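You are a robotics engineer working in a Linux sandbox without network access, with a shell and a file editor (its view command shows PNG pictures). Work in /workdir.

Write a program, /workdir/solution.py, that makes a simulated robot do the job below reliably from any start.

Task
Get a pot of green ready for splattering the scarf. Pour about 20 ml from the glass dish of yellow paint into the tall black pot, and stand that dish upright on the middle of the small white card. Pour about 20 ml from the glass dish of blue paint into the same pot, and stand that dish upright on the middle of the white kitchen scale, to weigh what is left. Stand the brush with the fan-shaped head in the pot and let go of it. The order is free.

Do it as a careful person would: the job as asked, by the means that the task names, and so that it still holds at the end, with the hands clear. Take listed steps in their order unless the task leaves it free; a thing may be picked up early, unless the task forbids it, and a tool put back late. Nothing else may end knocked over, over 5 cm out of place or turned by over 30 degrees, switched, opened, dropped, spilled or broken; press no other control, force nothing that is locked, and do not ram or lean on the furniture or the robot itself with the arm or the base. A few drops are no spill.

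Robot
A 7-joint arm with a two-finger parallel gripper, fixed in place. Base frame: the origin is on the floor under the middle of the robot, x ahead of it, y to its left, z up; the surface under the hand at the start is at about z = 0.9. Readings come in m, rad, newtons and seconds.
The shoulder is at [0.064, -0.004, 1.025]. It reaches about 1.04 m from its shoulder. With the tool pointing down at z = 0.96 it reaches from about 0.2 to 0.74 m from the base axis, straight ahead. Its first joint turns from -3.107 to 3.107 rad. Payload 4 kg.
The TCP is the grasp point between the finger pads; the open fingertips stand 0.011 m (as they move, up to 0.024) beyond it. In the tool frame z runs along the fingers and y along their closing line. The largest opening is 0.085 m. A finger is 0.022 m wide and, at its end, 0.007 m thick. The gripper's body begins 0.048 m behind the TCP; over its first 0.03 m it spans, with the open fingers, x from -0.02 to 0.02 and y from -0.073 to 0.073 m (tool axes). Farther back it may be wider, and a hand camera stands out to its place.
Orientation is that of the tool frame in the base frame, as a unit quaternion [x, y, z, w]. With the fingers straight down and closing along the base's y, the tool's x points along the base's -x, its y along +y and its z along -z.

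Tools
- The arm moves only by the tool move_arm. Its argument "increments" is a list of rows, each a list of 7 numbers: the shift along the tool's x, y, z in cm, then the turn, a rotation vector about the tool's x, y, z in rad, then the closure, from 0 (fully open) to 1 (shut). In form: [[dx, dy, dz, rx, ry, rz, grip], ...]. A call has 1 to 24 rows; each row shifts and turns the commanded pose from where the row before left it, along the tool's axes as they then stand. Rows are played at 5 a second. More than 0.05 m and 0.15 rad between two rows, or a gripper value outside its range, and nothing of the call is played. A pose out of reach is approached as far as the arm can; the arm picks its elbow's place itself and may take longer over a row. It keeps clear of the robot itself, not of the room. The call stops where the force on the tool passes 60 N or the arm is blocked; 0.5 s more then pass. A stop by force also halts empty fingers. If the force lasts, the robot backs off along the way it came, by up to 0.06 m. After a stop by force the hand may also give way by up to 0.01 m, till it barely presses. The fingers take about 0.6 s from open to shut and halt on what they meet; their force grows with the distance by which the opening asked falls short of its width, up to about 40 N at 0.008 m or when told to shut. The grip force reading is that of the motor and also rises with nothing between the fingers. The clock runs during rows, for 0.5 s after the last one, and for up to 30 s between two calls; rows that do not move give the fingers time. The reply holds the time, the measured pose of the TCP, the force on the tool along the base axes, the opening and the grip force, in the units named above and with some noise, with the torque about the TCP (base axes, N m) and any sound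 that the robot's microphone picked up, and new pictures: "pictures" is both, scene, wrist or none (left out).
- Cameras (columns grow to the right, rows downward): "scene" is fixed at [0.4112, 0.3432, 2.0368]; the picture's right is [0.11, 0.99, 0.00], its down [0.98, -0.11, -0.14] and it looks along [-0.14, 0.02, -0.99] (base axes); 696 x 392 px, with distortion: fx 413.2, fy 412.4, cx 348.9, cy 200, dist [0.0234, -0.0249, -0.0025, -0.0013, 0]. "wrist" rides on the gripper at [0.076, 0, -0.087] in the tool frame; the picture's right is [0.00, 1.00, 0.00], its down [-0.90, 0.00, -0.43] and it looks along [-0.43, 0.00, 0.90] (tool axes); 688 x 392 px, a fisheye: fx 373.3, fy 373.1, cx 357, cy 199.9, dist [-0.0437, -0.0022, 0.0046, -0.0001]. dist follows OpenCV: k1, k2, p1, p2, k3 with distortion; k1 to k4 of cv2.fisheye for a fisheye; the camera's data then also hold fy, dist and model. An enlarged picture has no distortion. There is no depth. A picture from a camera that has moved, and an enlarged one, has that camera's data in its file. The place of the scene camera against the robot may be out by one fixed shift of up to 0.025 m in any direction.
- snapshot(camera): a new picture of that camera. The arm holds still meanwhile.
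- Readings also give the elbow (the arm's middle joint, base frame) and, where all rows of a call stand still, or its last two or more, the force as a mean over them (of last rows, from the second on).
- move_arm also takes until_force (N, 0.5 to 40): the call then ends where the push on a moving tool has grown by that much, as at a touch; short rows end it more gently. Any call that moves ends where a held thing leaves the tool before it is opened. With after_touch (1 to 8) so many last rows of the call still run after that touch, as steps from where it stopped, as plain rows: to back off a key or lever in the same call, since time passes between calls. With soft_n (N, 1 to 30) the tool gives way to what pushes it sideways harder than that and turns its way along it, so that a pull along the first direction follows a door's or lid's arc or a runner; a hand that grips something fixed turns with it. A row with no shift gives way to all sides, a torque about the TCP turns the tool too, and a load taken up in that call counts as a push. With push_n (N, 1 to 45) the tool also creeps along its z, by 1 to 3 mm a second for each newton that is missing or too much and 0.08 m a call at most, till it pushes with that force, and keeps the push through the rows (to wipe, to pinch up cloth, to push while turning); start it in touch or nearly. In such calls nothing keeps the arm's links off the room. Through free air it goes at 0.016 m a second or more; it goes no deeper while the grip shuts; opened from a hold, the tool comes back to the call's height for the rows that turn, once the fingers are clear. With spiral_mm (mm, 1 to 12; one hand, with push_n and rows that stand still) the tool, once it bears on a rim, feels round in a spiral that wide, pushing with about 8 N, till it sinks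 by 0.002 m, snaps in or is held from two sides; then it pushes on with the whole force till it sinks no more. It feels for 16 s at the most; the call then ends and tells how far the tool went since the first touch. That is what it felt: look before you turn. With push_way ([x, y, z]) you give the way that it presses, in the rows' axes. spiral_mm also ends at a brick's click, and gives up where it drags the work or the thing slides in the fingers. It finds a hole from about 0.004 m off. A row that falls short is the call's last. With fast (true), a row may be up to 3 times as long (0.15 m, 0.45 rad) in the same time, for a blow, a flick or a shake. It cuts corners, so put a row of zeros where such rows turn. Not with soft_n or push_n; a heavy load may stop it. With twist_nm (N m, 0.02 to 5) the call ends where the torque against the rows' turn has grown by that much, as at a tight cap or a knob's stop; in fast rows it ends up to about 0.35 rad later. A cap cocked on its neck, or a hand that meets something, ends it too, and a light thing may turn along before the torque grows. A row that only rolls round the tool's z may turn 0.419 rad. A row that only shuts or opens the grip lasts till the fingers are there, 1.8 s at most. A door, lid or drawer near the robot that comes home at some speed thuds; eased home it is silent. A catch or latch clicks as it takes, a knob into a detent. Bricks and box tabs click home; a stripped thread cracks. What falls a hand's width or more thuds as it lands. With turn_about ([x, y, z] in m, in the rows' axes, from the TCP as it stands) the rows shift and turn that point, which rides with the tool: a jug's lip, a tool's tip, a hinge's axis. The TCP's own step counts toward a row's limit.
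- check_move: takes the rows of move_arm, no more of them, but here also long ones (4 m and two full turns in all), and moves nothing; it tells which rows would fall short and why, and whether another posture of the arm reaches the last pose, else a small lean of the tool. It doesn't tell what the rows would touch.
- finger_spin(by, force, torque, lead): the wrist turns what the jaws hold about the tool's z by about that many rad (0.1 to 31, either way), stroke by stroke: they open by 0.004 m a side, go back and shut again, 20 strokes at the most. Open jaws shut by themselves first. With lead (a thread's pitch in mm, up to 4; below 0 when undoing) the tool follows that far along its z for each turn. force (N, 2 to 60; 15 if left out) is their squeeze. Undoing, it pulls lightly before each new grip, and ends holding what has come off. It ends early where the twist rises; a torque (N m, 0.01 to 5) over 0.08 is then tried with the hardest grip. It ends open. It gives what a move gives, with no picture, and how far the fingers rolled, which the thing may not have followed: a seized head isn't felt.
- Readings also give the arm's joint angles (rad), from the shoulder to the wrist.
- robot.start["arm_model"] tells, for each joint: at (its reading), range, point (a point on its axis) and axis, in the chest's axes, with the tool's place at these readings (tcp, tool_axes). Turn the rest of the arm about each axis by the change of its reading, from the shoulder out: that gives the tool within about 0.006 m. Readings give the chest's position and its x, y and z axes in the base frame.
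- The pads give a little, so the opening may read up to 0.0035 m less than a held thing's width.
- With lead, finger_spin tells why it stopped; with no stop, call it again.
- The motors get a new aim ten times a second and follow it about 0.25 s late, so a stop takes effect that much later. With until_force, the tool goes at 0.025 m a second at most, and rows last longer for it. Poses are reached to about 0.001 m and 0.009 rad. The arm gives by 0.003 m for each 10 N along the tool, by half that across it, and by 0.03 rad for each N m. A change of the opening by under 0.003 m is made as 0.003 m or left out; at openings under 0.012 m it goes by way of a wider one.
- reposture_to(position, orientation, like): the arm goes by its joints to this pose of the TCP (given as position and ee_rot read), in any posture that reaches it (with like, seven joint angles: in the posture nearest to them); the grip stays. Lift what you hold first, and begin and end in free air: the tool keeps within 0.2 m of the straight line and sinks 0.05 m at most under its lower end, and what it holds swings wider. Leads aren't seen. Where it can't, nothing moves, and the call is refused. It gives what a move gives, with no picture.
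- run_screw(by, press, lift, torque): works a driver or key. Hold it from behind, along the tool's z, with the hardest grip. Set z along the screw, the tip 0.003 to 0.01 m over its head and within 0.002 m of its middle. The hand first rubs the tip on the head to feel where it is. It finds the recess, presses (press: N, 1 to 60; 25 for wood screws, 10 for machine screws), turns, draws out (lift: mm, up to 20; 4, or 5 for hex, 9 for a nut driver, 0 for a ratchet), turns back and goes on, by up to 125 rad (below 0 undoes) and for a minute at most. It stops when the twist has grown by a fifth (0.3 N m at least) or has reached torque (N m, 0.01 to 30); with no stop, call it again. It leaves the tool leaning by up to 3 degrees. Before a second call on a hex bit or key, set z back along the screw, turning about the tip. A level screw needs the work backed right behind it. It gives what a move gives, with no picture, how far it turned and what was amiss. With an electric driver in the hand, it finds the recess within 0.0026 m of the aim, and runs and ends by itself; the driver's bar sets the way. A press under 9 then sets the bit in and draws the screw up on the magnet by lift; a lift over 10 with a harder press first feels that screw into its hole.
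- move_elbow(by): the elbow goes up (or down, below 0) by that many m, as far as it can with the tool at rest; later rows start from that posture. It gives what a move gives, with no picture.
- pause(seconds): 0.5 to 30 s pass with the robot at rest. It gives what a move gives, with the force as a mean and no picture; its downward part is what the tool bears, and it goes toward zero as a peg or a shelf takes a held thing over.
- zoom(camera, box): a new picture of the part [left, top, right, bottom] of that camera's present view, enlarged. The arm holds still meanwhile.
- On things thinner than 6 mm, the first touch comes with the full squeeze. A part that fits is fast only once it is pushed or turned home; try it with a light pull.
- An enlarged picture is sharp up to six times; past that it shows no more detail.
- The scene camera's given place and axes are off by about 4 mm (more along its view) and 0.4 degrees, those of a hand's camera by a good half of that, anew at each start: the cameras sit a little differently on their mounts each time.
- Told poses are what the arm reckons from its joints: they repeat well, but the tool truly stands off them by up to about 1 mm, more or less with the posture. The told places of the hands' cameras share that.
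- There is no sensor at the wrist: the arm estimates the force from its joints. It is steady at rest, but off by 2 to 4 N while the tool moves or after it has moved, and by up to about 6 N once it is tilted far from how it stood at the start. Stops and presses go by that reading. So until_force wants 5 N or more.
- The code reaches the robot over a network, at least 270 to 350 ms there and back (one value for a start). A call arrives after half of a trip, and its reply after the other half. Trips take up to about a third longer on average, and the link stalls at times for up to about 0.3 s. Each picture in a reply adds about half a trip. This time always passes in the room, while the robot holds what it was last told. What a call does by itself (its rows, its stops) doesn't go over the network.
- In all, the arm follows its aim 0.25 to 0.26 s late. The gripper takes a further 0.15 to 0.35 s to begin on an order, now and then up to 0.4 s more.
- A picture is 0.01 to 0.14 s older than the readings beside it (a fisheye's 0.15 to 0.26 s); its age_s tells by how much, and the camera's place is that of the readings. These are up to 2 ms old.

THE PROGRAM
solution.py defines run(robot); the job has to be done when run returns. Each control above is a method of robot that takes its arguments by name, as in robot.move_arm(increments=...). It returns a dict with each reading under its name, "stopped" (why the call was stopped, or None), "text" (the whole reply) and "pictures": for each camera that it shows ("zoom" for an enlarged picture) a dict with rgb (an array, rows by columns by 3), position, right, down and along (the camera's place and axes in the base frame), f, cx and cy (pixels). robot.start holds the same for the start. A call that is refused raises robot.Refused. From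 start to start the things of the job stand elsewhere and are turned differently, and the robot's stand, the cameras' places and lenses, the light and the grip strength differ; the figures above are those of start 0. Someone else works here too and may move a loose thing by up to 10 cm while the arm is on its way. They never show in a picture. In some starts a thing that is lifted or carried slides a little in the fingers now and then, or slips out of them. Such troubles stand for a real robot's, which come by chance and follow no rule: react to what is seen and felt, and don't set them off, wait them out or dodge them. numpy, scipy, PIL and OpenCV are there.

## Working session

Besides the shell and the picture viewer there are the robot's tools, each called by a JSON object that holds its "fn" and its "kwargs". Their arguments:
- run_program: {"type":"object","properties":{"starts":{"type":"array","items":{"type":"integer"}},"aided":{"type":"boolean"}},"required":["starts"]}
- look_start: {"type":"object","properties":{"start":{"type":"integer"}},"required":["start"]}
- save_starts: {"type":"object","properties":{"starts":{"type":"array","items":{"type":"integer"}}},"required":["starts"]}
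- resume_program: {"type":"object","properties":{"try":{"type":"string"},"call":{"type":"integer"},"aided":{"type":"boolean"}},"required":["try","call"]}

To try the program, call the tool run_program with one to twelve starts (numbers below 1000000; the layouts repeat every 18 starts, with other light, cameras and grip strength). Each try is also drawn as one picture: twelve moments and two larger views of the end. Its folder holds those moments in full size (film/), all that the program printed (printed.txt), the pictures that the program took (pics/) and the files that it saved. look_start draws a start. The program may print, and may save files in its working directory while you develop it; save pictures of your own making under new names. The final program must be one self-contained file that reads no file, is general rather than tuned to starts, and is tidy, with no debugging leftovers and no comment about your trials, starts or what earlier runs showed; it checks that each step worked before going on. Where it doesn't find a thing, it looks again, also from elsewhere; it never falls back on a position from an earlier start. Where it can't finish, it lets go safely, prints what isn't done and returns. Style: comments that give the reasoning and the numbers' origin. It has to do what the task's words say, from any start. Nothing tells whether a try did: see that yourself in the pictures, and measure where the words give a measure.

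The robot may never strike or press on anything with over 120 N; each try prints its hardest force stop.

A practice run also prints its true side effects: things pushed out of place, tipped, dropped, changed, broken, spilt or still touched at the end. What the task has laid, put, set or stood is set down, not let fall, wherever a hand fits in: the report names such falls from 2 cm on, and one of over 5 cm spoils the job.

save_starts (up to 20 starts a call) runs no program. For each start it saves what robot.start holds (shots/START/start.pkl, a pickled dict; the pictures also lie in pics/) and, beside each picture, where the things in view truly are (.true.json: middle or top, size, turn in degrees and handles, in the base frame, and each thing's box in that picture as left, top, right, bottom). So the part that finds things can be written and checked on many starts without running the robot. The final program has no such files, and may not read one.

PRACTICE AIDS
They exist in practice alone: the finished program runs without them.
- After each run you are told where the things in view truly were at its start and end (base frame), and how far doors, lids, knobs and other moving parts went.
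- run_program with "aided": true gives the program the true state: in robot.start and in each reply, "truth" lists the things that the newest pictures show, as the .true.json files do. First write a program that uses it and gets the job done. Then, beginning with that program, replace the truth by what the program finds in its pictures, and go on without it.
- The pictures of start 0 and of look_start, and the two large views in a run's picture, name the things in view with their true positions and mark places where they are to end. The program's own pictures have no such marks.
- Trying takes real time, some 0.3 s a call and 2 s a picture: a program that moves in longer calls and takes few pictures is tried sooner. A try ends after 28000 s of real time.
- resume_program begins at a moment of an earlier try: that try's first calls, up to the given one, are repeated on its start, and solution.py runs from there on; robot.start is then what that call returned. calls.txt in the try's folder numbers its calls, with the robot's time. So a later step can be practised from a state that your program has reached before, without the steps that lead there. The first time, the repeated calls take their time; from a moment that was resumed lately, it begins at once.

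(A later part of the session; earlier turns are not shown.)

View /workdir/m.png

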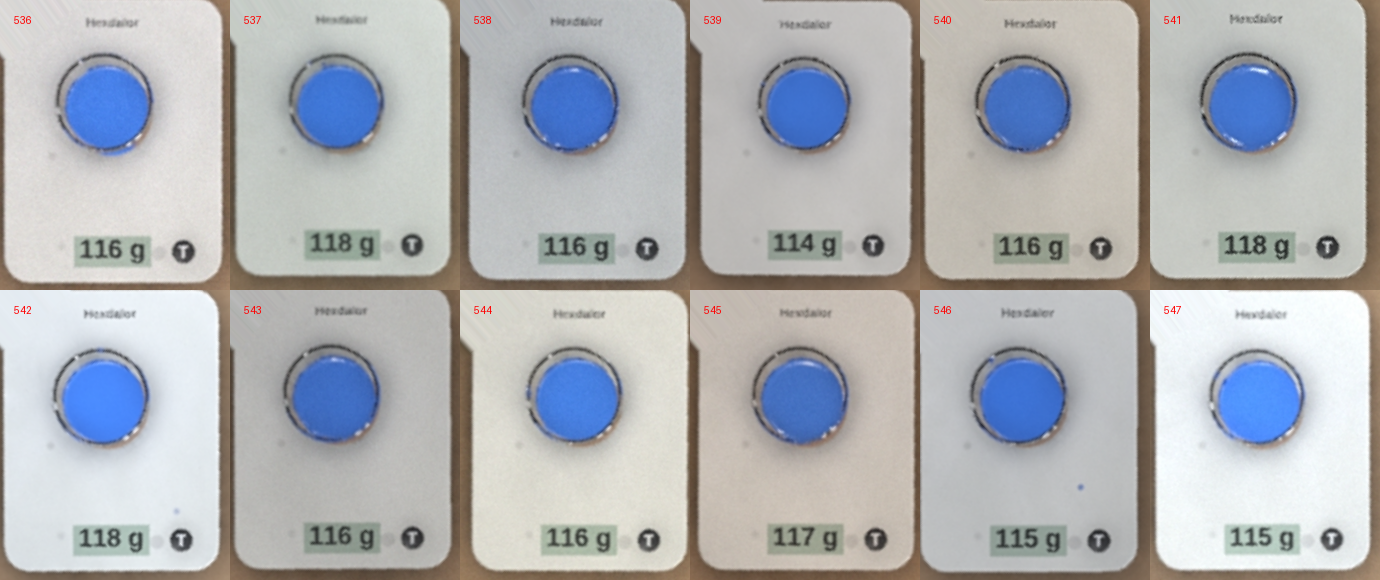

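View /workdir/m2.png

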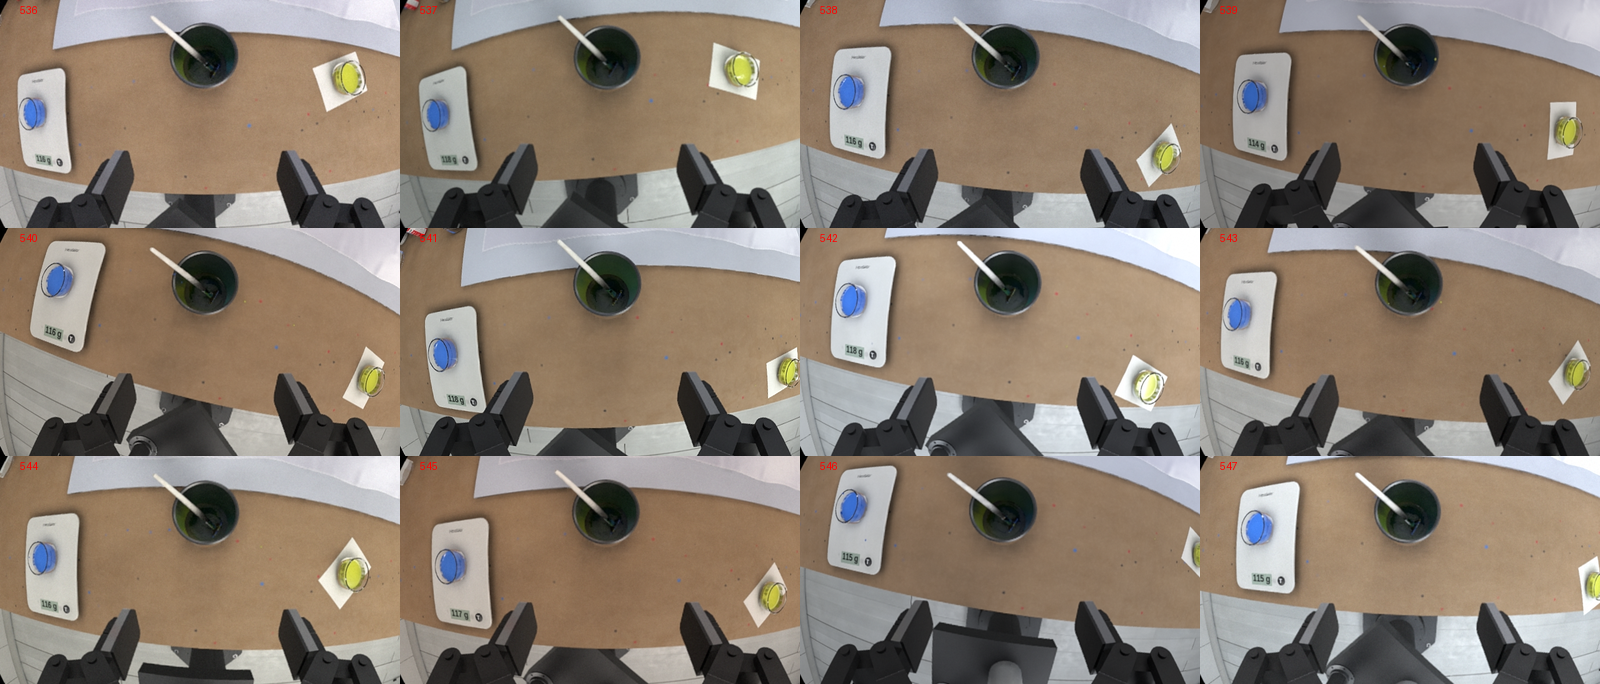

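{"fn": "run_program", "kwargs": {"starts": [548,549,550,551,552,553,554,555,556,557,558,559]}}

```text
start 548: the program ran to its end; ended at 312 s after 147 calls; force stops 0; side effects: none; picture: runs/057_start548/film.png
truly, at the start (base frame, m): yellow paint dish middle [0.489, 0.338, 0.918], turned 137.0 degrees; brush pot middle [0.339, 0.432, 0.962], turned 122.0 degrees; blank gift card middle [0.645, -0.039, 0.9], turned -95.0 degrees; blue paint dish middle [0.25, 0.488, 0.918], turned -132.0 degrees; kitchen scale pan top [0.126, 0.578, 0.918], turned -45.0 degrees; fan brush middle [0.443, 0.158, 0.904], turned 118.0 degrees
truly, at the end (base frame, m): yellow paint dish middle [0.646, -0.036, 0.919], turned 101.0 degrees; brush pot middle [0.339, 0.432, 0.962], turned 122.0 degrees; blank gift card middle [0.645, -0.039, 0.9], turned -95.0 degrees; blue paint dish middle [0.124, 0.579, 0.936], turned -52.0 degrees; kitchen scale pan top [0.126, 0.578, 0.918], turned -45.0 degrees; fan brush middle [0.329, 0.446, 0.994], turned -62.0 degrees; kitchen scale tare button middle [0.091, 0.466, 0.919], slid to -0.0 (shut 0.0, open 0.002); kitchen scale middle [0.113, 0.566, 0.909], turned -45.0 degrees
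truly, parts that move: kitchen scale tare button slides from 0 (shut) to 2 (open) mm: -0 at the start, -0 to -0 on the way, -0 at the end
By its level, about 21 ml of the yellow is poured; the dish stands 3 mm from the middle of the card.
By its level, about 17 ml of the blue is poured; the dish stands 2 mm from the middle of the scale.
Trouble: the brush has slipped out of the fingers.
The brush stands in the pot.

start 549: the program ran to its end; ended at 305 s after 144 calls; force stops 0; side effects: none; picture: runs/057_start549/film.png
truly, at the start (base frame, m): yellow paint dish middle [0.547, 0.292, 0.918], turned 36.0 degrees; brush pot middle [0.435, 0.398, 0.962], turned 130.0 degrees; blank gift card middle [0.655, 0.105, 0.9], turned 63.0 degrees; blue paint dish middle [0.29, 0.467, 0.918], turned -129.0 degrees; kitchen scale pan top [0.161, 0.543, 0.918], turned -45.0 degrees; fan brush middle [0.283, 0.253, 0.904], turned 131.0 degrees; kitchen scale tare button middle [0.127, 0.431, 0.919], slid to -0.0 (shut 0.0, open 0.002); kitchen scale middle [0.148, 0.53, 0.909], turned -45.0 degrees
truly, at the end (base frame, m): yellow paint dish middle [0.658, 0.104, 0.919], turned 24.0 degrees; brush pot middle [0.435, 0.398, 0.962], turned 130.0 degrees; blank gift card middle [0.655, 0.105, 0.9], turned 63.0 degrees; blue paint dish middle [0.162, 0.545, 0.936], turned -163.0 degrees; kitchen scale pan top [0.161, 0.543, 0.918], turned -45.0 degrees; fan brush middle [0.43, 0.417, 0.995], turned -71.0 degrees; kitchen scale tare button middle [0.127, 0.431, 0.919], slid to -0.0 (shut 0.0, open 0.002); kitchen scale middle [0.148, 0.53, 0.909], turned -45.0 degrees
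truly, parts that move: kitchen scale tare button slides from 0 (shut) to 2 (open) mm: -0 at the start, -0 to -0 on the way, -0 at the end
By its level, about 19 ml of the yellow is poured; the dish stands 3 mm from the middle of the card.
By its level, about 18 ml of the blue is poured; the dish stands 5 mm from the middle of the scale.
Trouble: brush seems to have been moved.
The brush stands in the pot.

start 550: the program ran to its end; ended at 281 s after 129 calls; force stops 0; side effects: none; picture: runs/057_start550/film.png
truly, at the start (base frame, m): yellow paint dish middle [0.472, 0.249, 0.918], turned -154.0 degrees; brush pot middle [0.361, 0.338, 0.962], turned 142.0 degrees; blank gift card middle [0.501, 0.103, 0.9], turned -151.0 degrees; blue paint dish middle [0.206, 0.429, 0.918], turned -122.0 degrees; kitchen scale pan top [0.091, 0.543, 0.918], turned -45.0 degrees; fan brush middle [0.313, 0.227, 0.904], turned -36.0 degrees; kitchen scale tare button middle [0.056, 0.431, 0.919], slid to -0.0 (shut 0.0, open 0.002)
truly, at the end (base frame, m): yellow paint dish middle [0.504, 0.1, 0.919], turned -163.0 degrees; brush pot middle [0.361, 0.338, 0.962], turned 142.0 degrees; blank gift card middle [0.501, 0.102, 0.9], turned -151.0 degrees; blue paint dish middle [0.092, 0.545, 0.936], turned -116.0 degrees; kitchen scale pan top [0.091, 0.543, 0.918], turned -45.0 degrees; fan brush middle [0.358, 0.355, 0.994], turned -72.0 degrees; kitchen scale tare button middle [0.056, 0.431, 0.919], slid to -0.0 (shut 0.0, open 0.002); kitchen scale middle [0.078, 0.53, 0.909], turned -45.0 degrees
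truly, parts that move: kitchen scale tare button slides from 0 (shut) to 2 (open) mm: -0 at the start, -0 to -0 on the way, -0 at the end
By its level, about 23 ml of the yellow is poured; the dish stands 3 mm from the middle of the card.
By its level, about 18 ml of the blue is poured; the dish stands 2 mm from the middle of the scale.
The brush stands in the pot.

start 551: the program ran to its end; ended at 627 s after 315 calls; force stops 0; side effects: none; picture: runs/057_start551/film.png
truly, at the start (base frame, m): yellow paint dish middle [0.532, 0.251, 0.918], turned 141.0 degrees; brush pot middle [0.418, 0.381, 0.962], turned 172.0 degrees; blank gift card middle [0.568, 0.012, 0.9], turned -14.0 degrees; blue paint dish middle [0.276, 0.448, 0.918], turned -66.0 degrees; kitchen scale pan top [0.126, 0.578, 0.918], turned -45.0 degrees; fan brush middle [0.329, 0.22, 0.904], turned 128.0 degrees; kitchen scale tare button middle [0.091, 0.466, 0.919], slid to -0.0 (shut 0.0, open 0.002); kitchen scale middle [0.113, 0.566, 0.909], turned -45.0 degrees
truly, at the end (base frame, m): yellow paint dish middle [0.568, 0.012, 0.919], turned 107.0 degrees; brush pot middle [0.418, 0.381, 0.962], turned 172.0 degrees; blank gift card middle [0.568, 0.012, 0.9], turned -14.0 degrees; blue paint dish middle [0.127, 0.58, 0.936], turned -51.0 degrees; kitchen scale pan top [0.126, 0.578, 0.918], turned -45.0 degrees; fan brush middle [0.412, 0.398, 0.995], turned -73.0 degrees; kitchen scale tare button middle [0.091, 0.466, 0.919], slid to -0.0 (shut 0.0, open 0.002); kitchen scale middle [0.113, 0.566, 0.909], turned -45.0 degrees
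truly, parts that move: kitchen scale tare button slides from 0 (shut) to 2 (open) mm: -0 at the start, -0 to -0 on the way, -0 at the end
Trouble: the yellow dish had slid in the fingers.
Trouble: the yellow dish had slid in the fingers.
By its level, about 21 ml of the yellow is poured; the dish stands 1 mm from the middle of the card.
Trouble: the dish has slipped out of the fingers.
Trouble: the blue dish had slid in the fingers.
Trouble: the blue dish had slid in the fingers.
Trouble: the blue dish had slid in the fingers.
Trouble: the blue dish had slid in the fingers.
Trouble: the blue dish had slid in the fingers.
By its level, about 20 ml of the blue is poured; the dish stands 2 mm from the middle of the scale.
The brush stands in the pot.

start 552: the program ran to its end; ended at 357 s after 165 calls; force stops 0; side effects: none; picture: runs/057_start552/film.png
truly, at the start (base frame, m): yellow paint dish middle [0.621, -0.104, 0.918], turned -4.0 degrees; brush pot middle [0.549, -0.01, 0.962], turned -86.0 degrees; blank gift card middle [0.586, -0.432, 0.9], turned -19.0 degrees; blue paint dish middle [0.56, 0.133, 0.918], turned -174.0 degrees; kitchen scale pan top [0.548, 0.32, 0.918], turned -90.0 degrees; fan brush middle [0.463, -0.154, 0.904], turned 158.0 degrees
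truly, at the end (base frame, m): yellow paint dish middle [0.586, -0.433, 0.919], turned -121.0 degrees; brush pot middle [0.549, -0.01, 0.962], turned -86.0 degrees; blank gift card middle [0.586, -0.432, 0.9], turned -19.0 degrees; blue paint dish middle [0.549, 0.319, 0.936], turned -134.0 degrees; kitchen scale pan top [0.548, 0.32, 0.918], turned -90.0 degrees; fan brush middle [0.56, 0.004, 0.995], turned -121.0 degrees; kitchen scale tare button middle [0.444, 0.265, 0.919], slid to -0.0 (shut 0.0, open 0.002); kitchen scale middle [0.53, 0.32, 0.909], turned -90.0 degrees
truly, parts that move: kitchen scale tare button slides from 0 (shut) to 2 (open) mm: -0 at the start, -0 to -0 on the way, -0 at the end
Trouble: the dish has slipped out of the fingers.
By its level, about 20 ml of the yellow is poured; the dish stands 1 mm from the middle of the card.
Trouble: the blue dish had slid in the fingers.
By its level, about 18 ml of the blue is poured; the dish stands 2 mm from the middle of the scale.
The brush stands in the pot.

start 553: the program ran to its end; ended at 301 s after 142 calls; force stops 0; side effects: none; picture: runs/057_start553/film.png
truly, at the start (base frame, m): yellow paint dish middle [0.542, 0.364, 0.918], turned -128.0 degrees; brush pot middle [0.427, 0.44, 0.962], turned -119.0 degrees; blank gift card middle [0.749, 0.092, 0.9], turned 32.0 degrees; blue paint dish middle [0.353, 0.528, 0.918], turned 116.0 degrees; kitchen scale pan top [0.161, 0.614, 0.918], turned -45.0 degrees; fan brush middle [0.364, 0.257, 0.904], turned 167.0 degrees; kitchen scale tare button middle [0.126, 0.501, 0.919], slid to -0.0 (shut 0.0, open 0.002); kitchen scale middle [0.148, 0.601, 0.909], turned -45.0 degrees
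truly, at the end (base frame, m): yellow paint dish middle [0.752, 0.094, 0.919], turned 173.0 degrees; brush pot middle [0.427, 0.44, 0.962], turned -119.0 degrees; blank gift card middle [0.749, 0.092, 0.9], turned 32.0 degrees; blue paint dish middle [0.16, 0.616, 0.936], turned -178.0 degrees; kitchen scale pan top [0.161, 0.614, 0.918], turned -45.0 degrees; fan brush middle [0.42, 0.457, 0.995], turned -67.0 degrees; kitchen scale tare button middle [0.126, 0.501, 0.919], slid to -0.0 (shut 0.0, open 0.002); kitchen scale middle [0.148, 0.601, 0.909], turned -45.0 degrees
truly, parts that move: kitchen scale tare button slides from 0 (shut) to 2 (open) mm: -0 at the start, -0 to -0 on the way, -0 at the end
By its level, about 23 ml of the yellow is poured; the dish stands 4 mm from the middle of the card.
Trouble: the dish has slipped out of the fingers.
By its level, about 20 ml of the blue is poured; the dish stands 3 mm from the middle of the scale.
The brush stands in the pot.

start 554: the program ran to its end; ended at 321 s after 152 calls; force stops 0; side effects: none; picture: runs/057_start554/film.png
truly, at the start (base frame, m): yellow paint dish middle [0.554, 0.316, 0.918], turned 179.0 degrees; brush pot middle [0.471, 0.41, 0.962], turned -14.0 degrees; blank gift card middle [0.661, 0.205, 0.9], turned 157.0 degrees; blue paint dish middle [0.288, 0.483, 0.918], turned 53.0 degrees; kitchen scale pan top [0.161, 0.614, 0.918], turned -45.0 degrees; fan brush middle [0.478, 0.141, 0.904], turned 163.0 degrees; kitchen scale tare button middle [0.126, 0.501, 0.919], slid to -0.0 (shut 0.0, open 0.002)
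truly, at the end (base frame, m): yellow paint dish middle [0.665, 0.203, 0.919], turned 134.0 degrees; brush pot middle [0.471, 0.41, 0.962], turned -14.0 degrees; blank gift card middle [0.661, 0.205, 0.9], turned 157.0 degrees; blue paint dish middle [0.162, 0.616, 0.936], turned 68.0 degrees; kitchen scale pan top [0.161, 0.614, 0.918], turned -45.0 degrees; fan brush middle [0.47, 0.426, 0.993], turned -74.0 degrees; kitchen scale tare button middle [0.126, 0.501, 0.919], slid to -0.0 (shut 0.0, open 0.002); kitchen scale middle [0.148, 0.601, 0.909], turned -45.0 degrees
truly, parts that move: kitchen scale tare button slides from 0 (shut) to 2 (open) mm: -0 at the start, -0 to -0 on the way, -0 at the end
Trouble: the yellow dish had slid in the fingers.
By its level, about 20 ml of the yellow is poured; the dish stands 4 mm from the middle of the card.
By its level, about 20 ml of the blue is poured; the dish stands 3 mm from the middle of the scale.
The brush stands in the pot.

start 555: the program ran to its end; ended at 267 s after 126 calls; force stops 0; side effects: none; picture: runs/057_start555/film.png
truly, at the start (base frame, m): yellow paint dish middle [0.559, 0.228, 0.918], turned -56.0 degrees; brush pot middle [0.484, 0.343, 0.962], turned -67.0 degrees; blank gift card middle [0.656, 0.143, 0.9], turned -61.0 degrees; blue paint dish middle [0.307, 0.473, 0.918], turned -173.0 degrees; kitchen scale pan top [0.196, 0.578, 0.918], turned -45.0 degrees; fan brush middle [0.379, 0.267, 0.904], turned -21.0 degrees
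truly, at the end (base frame, m): yellow paint dish middle [0.656, 0.143, 0.919], turned -92.0 degrees; brush pot middle [0.484, 0.343, 0.962], turned -67.0 degrees; blank gift card middle [0.656, 0.143, 0.9], turned -61.0 degrees; blue paint dish middle [0.197, 0.578, 0.936], turned 153.0 degrees; kitchen scale pan top [0.196, 0.578, 0.918], turned -45.0 degrees; fan brush middle [0.484, 0.362, 0.995], turned -81.0 degrees; kitchen scale tare button middle [0.162, 0.466, 0.919], slid to -0.0 (shut 0.0, open 0.002); kitchen scale middle [0.184, 0.566, 0.909], turned -45.0 degrees
truly, parts that move: kitchen scale tare button slides from 0 (shut) to 2 (open) mm: -0 at the start, -0 to -0 on the way, -0 at the end
By its level, about 20 ml of the yellow is poured; the dish stands 1 mm from the middle of the card.
By its level, about 20 ml of the blue is poured; the dish stands 2 mm from the middle of the scale.
The brush stands in the pot.

start 556: the program ran to its end; ended at 403 s after 197 calls; force stops 0; side effects: none; picture: runs/057_start556/film.png
truly, at the start (base frame, m): yellow paint dish middle [0.543, 0.308, 0.918], turned 15.0 degrees; brush pot middle [0.421, 0.445, 0.962], turned -53.0 degrees; blank gift card middle [0.586, 0.09, 0.9], turned -2.0 degrees; blue paint dish middle [0.346, 0.54, 0.918], turned 148.0 degrees; kitchen scale pan top [0.161, 0.614, 0.918], turned -45.0 degrees; fan brush middle [0.295, 0.369, 0.904], turned -61.0 degrees; kitchen scale tare button middle [0.127, 0.501, 0.919], slid to -0.0 (shut 0.0, open 0.002)
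truly, at the end (base frame, m): yellow paint dish middle [0.587, 0.092, 0.919], turned -5.0 degrees; brush pot middle [0.421, 0.445, 0.962], turned -53.0 degrees; blank gift card middle [0.586, 0.09, 0.9], turned -2.0 degrees; blue paint dish middle [0.161, 0.616, 0.936], turned -143.0 degrees; kitchen scale pan top [0.161, 0.614, 0.918], turned -45.0 degrees; fan brush middle [0.416, 0.463, 0.995], turned -69.0 degrees; kitchen scale tare button middle [0.127, 0.501, 0.919], slid to -0.0 (shut 0.0, open 0.002); kitchen scale middle [0.148, 0.601, 0.909], turned -45.0 degrees
truly, parts that move: kitchen scale tare button slides from 0 (shut) to 2 (open) mm: -0 at the start, -0 to -0 on the way, -0 at the end
Trouble: the yellow dish had slid in the fingers.
By its level, about 22 ml of the yellow is poured; the dish stands 3 mm from the middle of the card.
Trouble: the blue dish had slid in the fingers.
By its level, about 18 ml of the blue is poured; the dish stands 3 mm from the middle of the scale.
Trouble: brush seems to have been moved.
The brush stands in the pot.

start 557: the program ran to its end; ended at 263 s after 127 calls; force stops 0; side effects: none; picture: runs/057_start557/film.png
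truly, at the start (base frame, m): yellow paint dish middle [0.511, 0.288, 0.918], turned 52.0 degrees; brush pot middle [0.4, 0.413, 0.962], turned -61.0 degrees; blank gift card middle [0.598, 0.097, 0.9], turned -126.0 degrees; blue paint dish middle [0.294, 0.535, 0.918], turned -170.0 degrees; kitchen scale pan top [0.126, 0.578, 0.918], turned -45.0 degrees; fan brush middle [0.268, 0.308, 0.904], turned -74.0 degrees; kitchen scale tare button middle [0.091, 0.466, 0.919], slid to -0.0 (shut 0.0, open 0.002); kitchen scale middle [0.113, 0.566, 0.909], turned -45.0 degrees
truly, at the end (base frame, m): yellow paint dish middle [0.598, 0.1, 0.919], turned 28.0 degrees; brush pot middle [0.4, 0.413, 0.962], turned -61.0 degrees; blank gift card middle [0.598, 0.097, 0.9], turned -126.0 degrees; blue paint dish middle [0.124, 0.58, 0.936], turned 163.0 degrees; kitchen scale pan top [0.126, 0.578, 0.918], turned -45.0 degrees; fan brush middle [0.393, 0.433, 0.997], turned -69.0 degrees; kitchen scale tare button middle [0.091, 0.466, 0.919], slid to -0.0 (shut 0.0, open 0.002); kitchen scale middle [0.113, 0.566, 0.909], turned -45.0 degrees
truly, parts that move: kitchen scale tare button slides from 0 (shut) to 2 (open) mm: -0 at the start, -0 to -0 on the way, -0 at the end
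By its level, about 21 ml of the yellow is poured; the dish stands 4 mm from the middle of the card.
By its level, about 19 ml of the blue is poured; the dish stands 3 mm from the middle of the scale.
The brush stands in the pot.

start 558: the program ran to its end; ended at 329 s after 148 calls; force stops 0; side effects: none; picture: runs/057_start558/film.png
truly, at the start (base frame, m): yellow paint dish middle [0.492, 0.355, 0.918], turned -130.0 degrees; brush pot middle [0.321, 0.43, 0.962], turned 74.0 degrees; blank gift card middle [0.552, 0.095, 0.9], turned -148.0 degrees; blue paint dish middle [0.267, 0.525, 0.918], turned 41.0 degrees; kitchen scale pan top [0.091, 0.614, 0.918], turned -45.0 degrees; fan brush middle [0.325, 0.242, 0.904], turned -59.0 degrees
truly, at the end (base frame, m): yellow paint dish middle [0.554, 0.096, 0.919], turned -154.0 degrees; brush pot middle [0.321, 0.43, 0.962], turned 74.0 degrees; blank gift card middle [0.552, 0.095, 0.9], turned -148.0 degrees; blue paint dish middle [0.091, 0.614, 0.936], turned 136.0 degrees; kitchen scale pan top [0.091, 0.614, 0.918], turned -45.0 degrees; fan brush middle [0.312, 0.447, 0.996], turned -56.0 degrees; kitchen scale tare button middle [0.056, 0.501, 0.919], slid to -0.0 (shut 0.0, open 0.002); kitchen scale middle [0.078, 0.601, 0.909], turned -45.0 degrees
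truly, parts that move: kitchen scale tare button slides from 0 (shut) to 2 (open) mm: -0 at the start, -0 to -0 on the way, -0 at the end
By its level, about 19 ml of the yellow is poured; the dish stands 3 mm from the middle of the card.
By its level, about 15 ml of the blue is poured; the dish stands 1 mm from the middle of the scale.
Trouble: brush seems to have been moved.
The brush stands in the pot.

start 559: the program ran to its end; ended at 272 s after 127 calls; force stops 0; side effects: none; picture: runs/057_start559/film.png
truly, at the start (base frame, m): yellow paint dish middle [0.555, 0.278, 0.918], turned -167.0 degrees; brush pot middle [0.463, 0.363, 0.962], turned 138.0 degrees; blank gift card middle [0.641, -0.053, 0.9], turned 149.0 degrees; blue paint dish middle [0.314, 0.429, 0.918], turned 154.0 degrees; kitchen scale pan top [0.161, 0.543, 0.918], turned -45.0 degrees; fan brush middle [0.281, 0.328, 0.904], turned 127.0 degrees
truly, at the end (base frame, m): yellow paint dish middle [0.645, -0.052, 0.919], turned 118.0 degrees; brush pot middle [0.463, 0.363, 0.962], turned 138.0 degrees; blank gift card middle [0.641, -0.053, 0.9], turned 149.0 degrees; blue paint dish middle [0.162, 0.546, 0.936], turned 174.0 degrees; kitchen scale pan top [0.161, 0.543, 0.918], turned -45.0 degrees; fan brush middle [0.458, 0.381, 0.995], turned -77.0 degrees; kitchen scale tare button middle [0.126, 0.431, 0.919], slid to -0.0 (shut 0.0, open 0.002); kitchen scale middle [0.148, 0.53, 0.909], turned -45.0 degrees
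truly, parts that move: kitchen scale tare button slides from 0 (shut) to 2 (open) mm: -0 at the start, -0 to -0 on the way, -0 at the end
By its level, about 22 ml of the yellow is poured; the dish stands 4 mm from the middle of the card.
By its level, about 20 ml of the blue is poured; the dish stands 3 mm from the middle of the scale.
The brush stands in the pot.
```

{"fn": "run_program", "kwargs": {"starts": [560,561,562,563,564,565,566,567,568,569,570,571]}}

```text
start 560: the program ran to its end; ended at 282 s after 129 calls; force stops 0; side effects: none; picture: runs/058_start560/film.png
truly, at the start (base frame, m): yellow paint dish middle [0.472, 0.321, 0.918], turned -87.0 degrees; brush pot middle [0.365, 0.386, 0.962], turned 132.0 degrees; blank gift card middle [0.487, 0.067, 0.9], turned -63.0 degrees; blue paint dish middle [0.3, 0.503, 0.918], turned 158.0 degrees; kitchen scale pan top [0.126, 0.578, 0.918], turned -45.0 degrees; fan brush middle [0.299, 0.274, 0.904], turned -65.0 degrees; kitchen scale tare button middle [0.091, 0.466, 0.919], slid to -0.0 (shut 0.0, open 0.002); kitchen scale middle [0.113, 0.566, 0.909], turned -45.0 degrees
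truly, at the end (base frame, m): yellow paint dish middle [0.489, 0.071, 0.919], turned -165.0 degrees; brush pot middle [0.365, 0.386, 0.962], turned 132.0 degrees; blank gift card middle [0.487, 0.067, 0.9], turned -63.0 degrees; blue paint dish middle [0.124, 0.58, 0.936], turned -133.0 degrees; kitchen scale pan top [0.126, 0.578, 0.918], turned -45.0 degrees; fan brush middle [0.359, 0.404, 0.994], turned -69.0 degrees; kitchen scale tare button middle [0.091, 0.466, 0.919], slid to -0.0 (shut 0.0, open 0.002); kitchen scale middle [0.113, 0.566, 0.909], turned -45.0 degrees
truly, parts that move: kitchen scale tare button slides from 0 (shut) to 2 (open) mm: -0 at the start, -0 to -0 on the way, -0 at the end
By its level, about 20 ml of the yellow is poured; the dish stands 3 mm from the middle of the card.
By its level, about 16 ml of the blue is poured; the dish stands 4 mm from the middle of the scale.
The brush stands in the pot.

start 561: the program ran to its end; ended at 329 s after 157 calls; force stops 0; side effects: none; picture: runs/058_start561/film.png
truly, at the start (base frame, m): yellow paint dish middle [0.468, 0.296, 0.918], turned 55.0 degrees; brush pot middle [0.382, 0.413, 0.962], turned -163.0 degrees; blank gift card middle [0.588, 0.062, 0.9], turned -173.0 degrees; blue paint dish middle [0.237, 0.532, 0.918], turned 152.0 degrees; kitchen scale pan top [0.091, 0.614, 0.918], turned -45.0 degrees; fan brush middle [0.371, 0.23, 0.904], turned 138.0 degrees; kitchen scale tare button middle [0.056, 0.501, 0.919], slid to -0.0 (shut 0.0, open 0.002)
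truly, at the end (base frame, m): yellow paint dish middle [0.591, 0.063, 0.919], turned 23.0 degrees; brush pot middle [0.382, 0.413, 0.962], turned -163.0 degrees; blank gift card middle [0.588, 0.062, 0.9], turned -173.0 degrees; blue paint dish middle [0.089, 0.611, 0.936], turned 162.0 degrees; kitchen scale pan top [0.091, 0.614, 0.918], turned -45.0 degrees; fan brush middle [0.373, 0.429, 0.995], turned -65.0 degrees; kitchen scale tare button middle [0.056, 0.501, 0.919], slid to -0.0 (shut 0.0, open 0.002); kitchen scale middle [0.078, 0.601, 0.909], turned -45.0 degrees
truly, parts that move: kitchen scale tare button slides from 0 (shut) to 2 (open) mm: -0 at the start, -0 to -0 on the way, -0 at the end
Trouble: the dish has slipped out of the fingers.
By its level, about 22 ml of the yellow is poured; the dish stands 1 mm from the middle of the card.
Trouble: the dish has slipped out of the fingers.
By its level, about 15 ml of the blue is poured; the dish stands 4 mm from the middle of the scale.
The brush stands in the pot.

start 562: the program ran to its end; ended at 367 s after 176 calls; force stops 0; side effects: none; picture: runs/058_start562/film.png
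truly, at the start (base frame, m): yellow paint dish middle [0.576, -0.085, 0.918], turned 83.0 degrees; brush pot middle [0.57, 0.035, 0.962], turned -22.0 degrees; blank gift card middle [0.503, -0.264, 0.9], turned 139.0 degrees; blue paint dish middle [0.583, 0.182, 0.918], turned 175.0 degrees; kitchen scale pan top [0.498, 0.37, 0.918], turned -90.0 degrees; fan brush middle [0.405, 0.047, 0.904], turned 100.0 degrees
truly, at the end (base frame, m): yellow paint dish middle [0.498, -0.264, 0.919], turned 14.0 degrees; brush pot middle [0.57, 0.035, 0.962], turned -22.0 degrees; blank gift card middle [0.503, -0.264, 0.9], turned 139.0 degrees; blue paint dish middle [0.499, 0.371, 0.936], turned -161.0 degrees; kitchen scale pan top [0.498, 0.37, 0.918], turned -90.0 degrees; fan brush middle [0.577, 0.05, 0.994], turned -115.0 degrees; kitchen scale tare button middle [0.394, 0.315, 0.919], slid to -0.0 (shut 0.0, open 0.002); kitchen scale middle [0.48, 0.37, 0.909], turned -90.0 degrees
truly, parts that move: kitchen scale tare button slides from 0 (shut) to 2 (open) mm: -0 at the start, -0 to -0 on the way, -0 at the end
Trouble: the yellow dish had slid in the fingers.
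By its level, about 19 ml of the yellow is poured; the dish stands 4 mm from the middle of the card.
By its level, about 17 ml of the blue is poured; the dish stands 3 mm from the middle of the scale.
Trouble: the brush has slipped out of the fingers.
The brush stands in the pot.

start 563: the program ran to its end; ended at 301 s after 148 calls; force stops 0; side effects: none; picture: runs/058_start563/film.png
truly, at the start (base frame, m): yellow paint dish middle [0.536, 0.219, 0.918], turned 144.0 degrees; brush pot middle [0.394, 0.34, 0.962], turned 89.0 degrees; blank gift card middle [0.56, -0.013, 0.9], turned 178.0 degrees; blue paint dish middle [0.258, 0.425, 0.918], turned 82.0 degrees; kitchen scale pan top [0.126, 0.508, 0.918], turned -45.0 degrees; fan brush middle [0.39, 0.15, 0.904], turned -28.0 degrees; kitchen scale tare button middle [0.091, 0.395, 0.919], slid to -0.0 (shut 0.0, open 0.002); kitchen scale middle [0.113, 0.495, 0.909], turned -45.0 degrees
truly, at the end (base frame, m): yellow paint dish middle [0.561, -0.014, 0.919], turned 107.0 degrees; brush pot middle [0.394, 0.34, 0.962], turned 89.0 degrees; blank gift card middle [0.56, -0.013, 0.9], turned 178.0 degrees; blue paint dish middle [0.126, 0.509, 0.936], turned 62.0 degrees; kitchen scale pan top [0.126, 0.508, 0.918], turned -45.0 degrees; fan brush middle [0.391, 0.356, 0.993], turned -75.0 degrees; kitchen scale tare button middle [0.091, 0.395, 0.919], slid to -0.0 (shut 0.0, open 0.002); kitchen scale middle [0.113, 0.495, 0.909], turned -45.0 degrees
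truly, parts that move: kitchen scale tare button slides from 0 (shut) to 2 (open) mm: -0 at the start, -0 to -0 on the way, -0 at the end
By its level, about 20 ml of the yellow is poured; the dish stands 2 mm from the middle of the card.
By its level, about 19 ml of the blue is poured; the dish stands 0 mm from the middle of the scale.
Trouble: the brush has slipped out of the fingers.
The brush stands in the pot.

start 564: the program ran to its end; ended at 314 s after 151 calls; force stops 0; side effects: none; picture: runs/058_start564/film.png
truly, at the start (base frame, m): yellow paint dish middle [0.451, -0.135, 0.918], turned -173.0 degrees; brush pot middle [0.449, 0.061, 0.962], turned 100.0 degrees; blank gift card middle [0.483, -0.428, 0.9], turned 72.0 degrees; blue paint dish middle [0.485, 0.212, 0.918], turned -44.0 degrees; kitchen scale pan top [0.448, 0.37, 0.918], turned -90.0 degrees; fan brush middle [0.336, -0.076, 0.904], turned 94.0 degrees
truly, at the end (base frame, m): yellow paint dish middle [0.485, -0.43, 0.919], turned 159.0 degrees; brush pot middle [0.449, 0.061, 0.962], turned 100.0 degrees; blank gift card middle [0.483, -0.428, 0.9], turned 72.0 degrees; blue paint dish middle [0.45, 0.373, 0.936], turned -47.0 degrees; kitchen scale pan top [0.448, 0.37, 0.918], turned -90.0 degrees; fan brush middle [0.454, 0.078, 0.994], turned -106.0 degrees; kitchen scale tare button middle [0.344, 0.315, 0.919], slid to -0.0 (shut 0.0, open 0.002); kitchen scale middle [0.43, 0.37, 0.909], turned -90.0 degrees
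truly, parts that move: kitchen scale tare button slides from 0 (shut) to 2 (open) mm: -0 at the start, -0 to -0 on the way, -0 at the end
Trouble: the yellow dish had slid in the fingers.
By its level, about 23 ml of the yellow is poured; the dish stands 4 mm from the middle of the card.
By its level, about 20 ml of the blue is poured; the dish stands 4 mm from the middle of the scale.
The brush stands in the pot.

start 565: the program ran to its end; ended at 422 s after 204 calls; force stops 0; side effects: none; picture: runs/058_start565/film.png
truly, at the start (base frame, m): yellow paint dish middle [0.536, 0.249, 0.918], turned 124.0 degrees; brush pot middle [0.375, 0.34, 0.962], turned -165.0 degrees; blank gift card middle [0.635, -0.062, 0.9], turned 68.0 degrees; blue paint dish middle [0.302, 0.452, 0.918], turned -123.0 degrees; kitchen scale pan top [0.161, 0.543, 0.918], turned -45.0 degrees; fan brush middle [0.277, 0.254, 0.904], turned -38.0 degrees
truly, at the end (base frame, m): yellow paint dish middle [0.638, -0.062, 0.919], turned 98.0 degrees; brush pot middle [0.375, 0.34, 0.962], turned -165.0 degrees; blank gift card middle [0.635, -0.062, 0.9], turned 68.0 degrees; blue paint dish middle [0.161, 0.544, 0.936], turned -55.0 degrees; kitchen scale pan top [0.161, 0.543, 0.918], turned -45.0 degrees; fan brush middle [0.372, 0.357, 0.995], turned -73.0 degrees; kitchen scale tare button middle [0.126, 0.431, 0.919], slid to -0.0 (shut 0.0, open 0.002); kitchen scale middle [0.148, 0.53, 0.909], turned -45.0 degrees
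truly, parts that move: kitchen scale tare button slides from 0 (shut) to 2 (open) mm: -0 at the start, -0 to -0 on the way, -0 at the end
Trouble: the yellow dish had slid in the fingers.
Trouble: the yellow dish had slid in the fingers.
By its level, about 22 ml of the yellow is poured; the dish stands 2 mm from the middle of the card.
Trouble: the dish has slipped out of the fingers.
By its level, about 20 ml of the blue is poured; the dish stands 2 mm from the middle of the scale.
The brush stands in the pot.

start 566: the program ran to its end; ended at 276 s after 128 calls; force stops 0; side effects: none; picture: runs/058_start566/film.png
truly, at the start (base frame, m): yellow paint dish middle [0.489, 0.338, 0.918], turned 137.0 degrees; brush pot middle [0.339, 0.432, 0.962], turned 122.0 degrees; blank gift card middle [0.645, -0.039, 0.9], turned -95.0 degrees; blue paint dish middle [0.25, 0.488, 0.918], turned -132.0 degrees; kitchen scale pan top [0.126, 0.578, 0.918], turned -45.0 degrees; fan brush middle [0.443, 0.158, 0.904], turned 118.0 degrees
truly, at the end (base frame, m): yellow paint dish middle [0.647, -0.037, 0.919], turned 96.0 degrees; brush pot middle [0.339, 0.432, 0.962], turned 122.0 degrees; blank gift card middle [0.645, -0.039, 0.9], turned -95.0 degrees; blue paint dish middle [0.125, 0.58, 0.936], turned -67.0 degrees; kitchen scale pan top [0.126, 0.578, 0.918], turned -45.0 degrees; fan brush middle [0.329, 0.448, 0.995], turned -60.0 degrees; kitchen scale tare button middle [0.091, 0.466, 0.919], slid to -0.0 (shut 0.0, open 0.002); kitchen scale middle [0.113, 0.566, 0.909], turned -45.0 degrees
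truly, parts that move: kitchen scale tare button slides from 0 (shut) to 2 (open) mm: -0 at the start, -0 to -0 on the way, -0 at the end
By its level, about 20 ml of the yellow is poured; the dish stands 2 mm from the middle of the card.
By its level, about 20 ml of the blue is poured; the dish stands 4 mm from the middle of the scale.
The brush stands in the pot.

start 567: the program ran to its end; ended at 273 s after 128 calls; force stops 0; side effects: none; picture: runs/058_start567/film.png
truly, at the start (base frame, m): yellow paint dish middle [0.546, 0.292, 0.918], turned 36.0 degrees; brush pot middle [0.435, 0.398, 0.962], turned 130.0 degrees; blank gift card middle [0.655, 0.106, 0.9], turned 63.0 degrees; blue paint dish middle [0.29, 0.467, 0.918], turned -129.0 degrees; kitchen scale pan top [0.161, 0.543, 0.918], turned -45.0 degrees; fan brush middle [0.282, 0.253, 0.904], turned 131.0 degrees
truly, at the end (base frame, m): yellow paint dish middle [0.657, 0.108, 0.919], turned 14.0 degrees; brush pot middle [0.435, 0.398, 0.962], turned 130.0 degrees; blank gift card middle [0.655, 0.106, 0.9], turned 63.0 degrees; blue paint dish middle [0.161, 0.543, 0.936], turned -166.0 degrees; kitchen scale pan top [0.161, 0.543, 0.918], turned -45.0 degrees; fan brush middle [0.43, 0.417, 0.995], turned -74.0 degrees; kitchen scale tare button middle [0.126, 0.431, 0.919], slid to -0.0 (shut 0.0, open 0.002); kitchen scale middle [0.148, 0.53, 0.909], turned -45.0 degrees
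truly, parts that move: kitchen scale tare button slides from 0 (shut) to 2 (open) mm: -0 at the start, -0 to -0 on the way, -0 at the end
By its level, about 22 ml of the yellow is poured; the dish stands 2 mm from the middle of the card.
By its level, about 18 ml of the blue is poured; the dish stands 1 mm from the middle of the scale.
The brush stands in the pot.

start 568: the program ran to its end; ended at 278 s after 130 calls; force stops 0; side effects: none; picture: runs/058_start568/film.png
truly, at the start (base frame, m): yellow paint dish middle [0.472, 0.249, 0.918], turned -154.0 degrees; brush pot middle [0.361, 0.338, 0.962], turned 142.0 degrees; blank gift card middle [0.501, 0.103, 0.9], turned -151.0 degrees; blue paint dish middle [0.206, 0.429, 0.918], turned -122.0 degrees; kitchen scale pan top [0.091, 0.543, 0.918], turned -45.0 degrees; fan brush middle [0.313, 0.227, 0.904], turned -36.0 degrees
truly, at the end (base frame, m): yellow paint dish middle [0.502, 0.102, 0.919], turned -153.0 degrees; brush pot middle [0.361, 0.338, 0.962], turned 142.0 degrees; blank gift card middle [0.501, 0.103, 0.9], turned -151.0 degrees; blue paint dish middle [0.089, 0.543, 0.936], turned -108.0 degrees; kitchen scale pan top [0.091, 0.543, 0.918], turned -45.0 degrees; fan brush middle [0.357, 0.355, 0.994], turned -72.0 degrees; kitchen scale tare button middle [0.056, 0.431, 0.919], slid to -0.0 (shut 0.0, open 0.002); kitchen scale middle [0.078, 0.53, 0.909], turned -45.0 degrees
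truly, parts that move: kitchen scale tare button slides from 0 (shut) to 2 (open) mm: -0 at the start, -0 to -0 on the way, -0 at the end
By its level, about 22 ml of the yellow is poured; the dish stands 0 mm from the middle of the card.
By its level, about 17 ml of the blue is poured; the dish stands 2 mm from the middle of the scale.
The brush stands in the pot.

start 569: the program ran to its end; ended at 264 s after 126 calls; force stops 0; side effects: none; picture: runs/058_start569/film.png
truly, at the start (base frame, m): yellow paint dish middle [0.532, 0.251, 0.918], turned 141.0 degrees; brush pot middle [0.418, 0.381, 0.962], turned 172.0 degrees; blank gift card middle [0.568, 0.012, 0.9], turned -14.0 degrees; blue paint dish middle [0.276, 0.448, 0.918], turned -66.0 degrees; kitchen scale pan top [0.126, 0.578, 0.918], turned -45.0 degrees; fan brush middle [0.329, 0.22, 0.904], turned 128.0 degrees; kitchen scale tare button middle [0.091, 0.466, 0.919], slid to -0.0 (shut 0.0, open 0.002); kitchen scale middle [0.113, 0.566, 0.909], turned -45.0 degrees
truly, at the end (base frame, m): yellow paint dish middle [0.569, 0.01, 0.919], turned 109.0 degrees; brush pot middle [0.418, 0.381, 0.962], turned 172.0 degrees; blank gift card middle [0.568, 0.012, 0.9], turned -14.0 degrees; blue paint dish middle [0.127, 0.579, 0.936], turned -48.0 degrees; kitchen scale pan top [0.126, 0.578, 0.918], turned -45.0 degrees; fan brush middle [0.414, 0.399, 0.995], turned -73.0 degrees; kitchen scale tare button middle [0.091, 0.466, 0.919], slid to -0.0 (shut 0.0, open 0.002); kitchen scale middle [0.113, 0.566, 0.909], turned -45.0 degrees
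truly, parts that move: kitchen scale tare button slides from 0 (shut) to 2 (open) mm: -0 at the start, -0 to -0 on the way, -0 at the end
By its level, about 22 ml of the yellow is poured; the dish stands 2 mm from the middle of the card.
By its level, about 18 ml of the blue is poured; the dish stands 2 mm from the middle of the scale.
The brush stands in the pot.

start 570: the program ran to its end; ended at 283 s after 128 calls; force stops 0; side effects: none; picture: runs/058_start570/film.png
truly, at the start (base frame, m): yellow paint dish middle [0.621, -0.104, 0.918], turned -4.0 degrees; brush pot middle [0.549, -0.01, 0.962], turned -86.0 degrees; blank gift card middle [0.586, -0.432, 0.9], turned -19.0 degrees; blue paint dish middle [0.56, 0.133, 0.918], turned -174.0 degrees; kitchen scale pan top [0.548, 0.32, 0.918], turned -90.0 degrees; fan brush middle [0.463, -0.154, 0.904], turned 158.0 degrees; kitchen scale tare button middle [0.444, 0.265, 0.919], slid to -0.0 (shut 0.0, open 0.002); kitchen scale middle [0.53, 0.32, 0.909], turned -90.0 degrees
truly, at the end (base frame, m): yellow paint dish middle [0.588, -0.431, 0.919], turned -123.0 degrees; brush pot middle [0.549, -0.01, 0.962], turned -86.0 degrees; blank gift card middle [0.586, -0.432, 0.9], turned -19.0 degrees; blue paint dish middle [0.548, 0.32, 0.936], turned -135.0 degrees; kitchen scale pan top [0.548, 0.32, 0.918], turned -90.0 degrees; fan brush middle [0.557, 0.006, 0.994], turned -119.0 degrees; kitchen scale tare button middle [0.444, 0.265, 0.919], slid to -0.0 (shut 0.0, open 0.002); kitchen scale middle [0.53, 0.32, 0.909], turned -90.0 degrees
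truly, parts that move: kitchen scale tare button slides from 0 (shut) to 2 (open) mm: -0 at the start, -0 to -0 on the way, -0 at the end
By its level, about 23 ml of the yellow is poured; the dish stands 3 mm from the middle of the card.
By its level, about 17 ml of the blue is poured; the dish stands 1 mm from the middle of the scale.
The brush stands in the pot.

start 571: the program ran to its end; ended at 277 s after 128 calls; force stops 0; side effects: none; picture: runs/058_start571/film.png
truly, at the start (base frame, m): yellow paint dish middle [0.542, 0.364, 0.918], turned -128.0 degrees; brush pot middle [0.427, 0.44, 0.962], turned -119.0 degrees; blank gift card middle [0.749, 0.092, 0.9], turned 32.0 degrees; blue paint dish middle [0.353, 0.528, 0.918], turned 116.0 degrees; kitchen scale pan top [0.161, 0.614, 0.918], turned -45.0 degrees; fan brush middle [0.364, 0.257, 0.904], turned 167.0 degrees; kitchen scale tare button middle [0.126, 0.501, 0.919], slid to -0.0 (shut 0.0, open 0.002); kitchen scale middle [0.148, 0.601, 0.909], turned -45.0 degrees
truly, at the end (base frame, m): yellow paint dish middle [0.75, 0.092, 0.919], turned 172.0 degrees; brush pot middle [0.427, 0.44, 0.962], turned -119.0 degrees; blank gift card middle [0.749, 0.092, 0.9], turned 32.0 degrees; blue paint dish middle [0.161, 0.614, 0.936], turned -165.0 degrees; kitchen scale pan top [0.161, 0.614, 0.918], turned -45.0 degrees; fan brush middle [0.42, 0.457, 0.994], turned -67.0 degrees; kitchen scale tare button middle [0.126, 0.501, 0.919], slid to -0.0 (shut 0.0, open 0.002); kitchen scale middle [0.148, 0.601, 0.909], turned -45.0 degrees
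truly, parts that move: kitchen scale tare button slides from 0 (shut) to 2 (open) mm: -0 at the start, -0 to -0 on the way, -0 at the end
By its level, about 21 ml of the yellow is poured; the dish stands 1 mm from the middle of the card.
By its level, about 16 ml of the blue is poured; the dish stands 0 mm from the middle of the scale.
The brush stands in the pot.
```

```bash
cd /workdir; python3 dev/q6.py 057; cp m.png a1.png; cp m2.png a2.png; python3 dev/q6.py 058; md5sum solution.py dev/final_v6.py; cat runs/05[678]_*/printed.txt | grep Trouble | sort | uniq -c; grep -l "slipped out" runs/05[678]_*/printed.txt | wc -l; grep -l "had slid" runs/05[678]_*/printed.txt | wc -l
```

```text
c762ef73be6837bf2885fd810d97d378  solution.py
c762ef73be6837bf2885fd810d97d378  dev/final_v6.py
      4 Trouble: brush seems to have been moved.
      8 Trouble: the blue dish had slid in the fingers.
      3 Trouble: the brush has slipped out of the fingers.
      6 Trouble: the dish has slipped out of the fingers.
     11 Trouble: the yellow dish had slid in the fingers.
      1 Trouble: there is nothing to set it down on.
8
9
```

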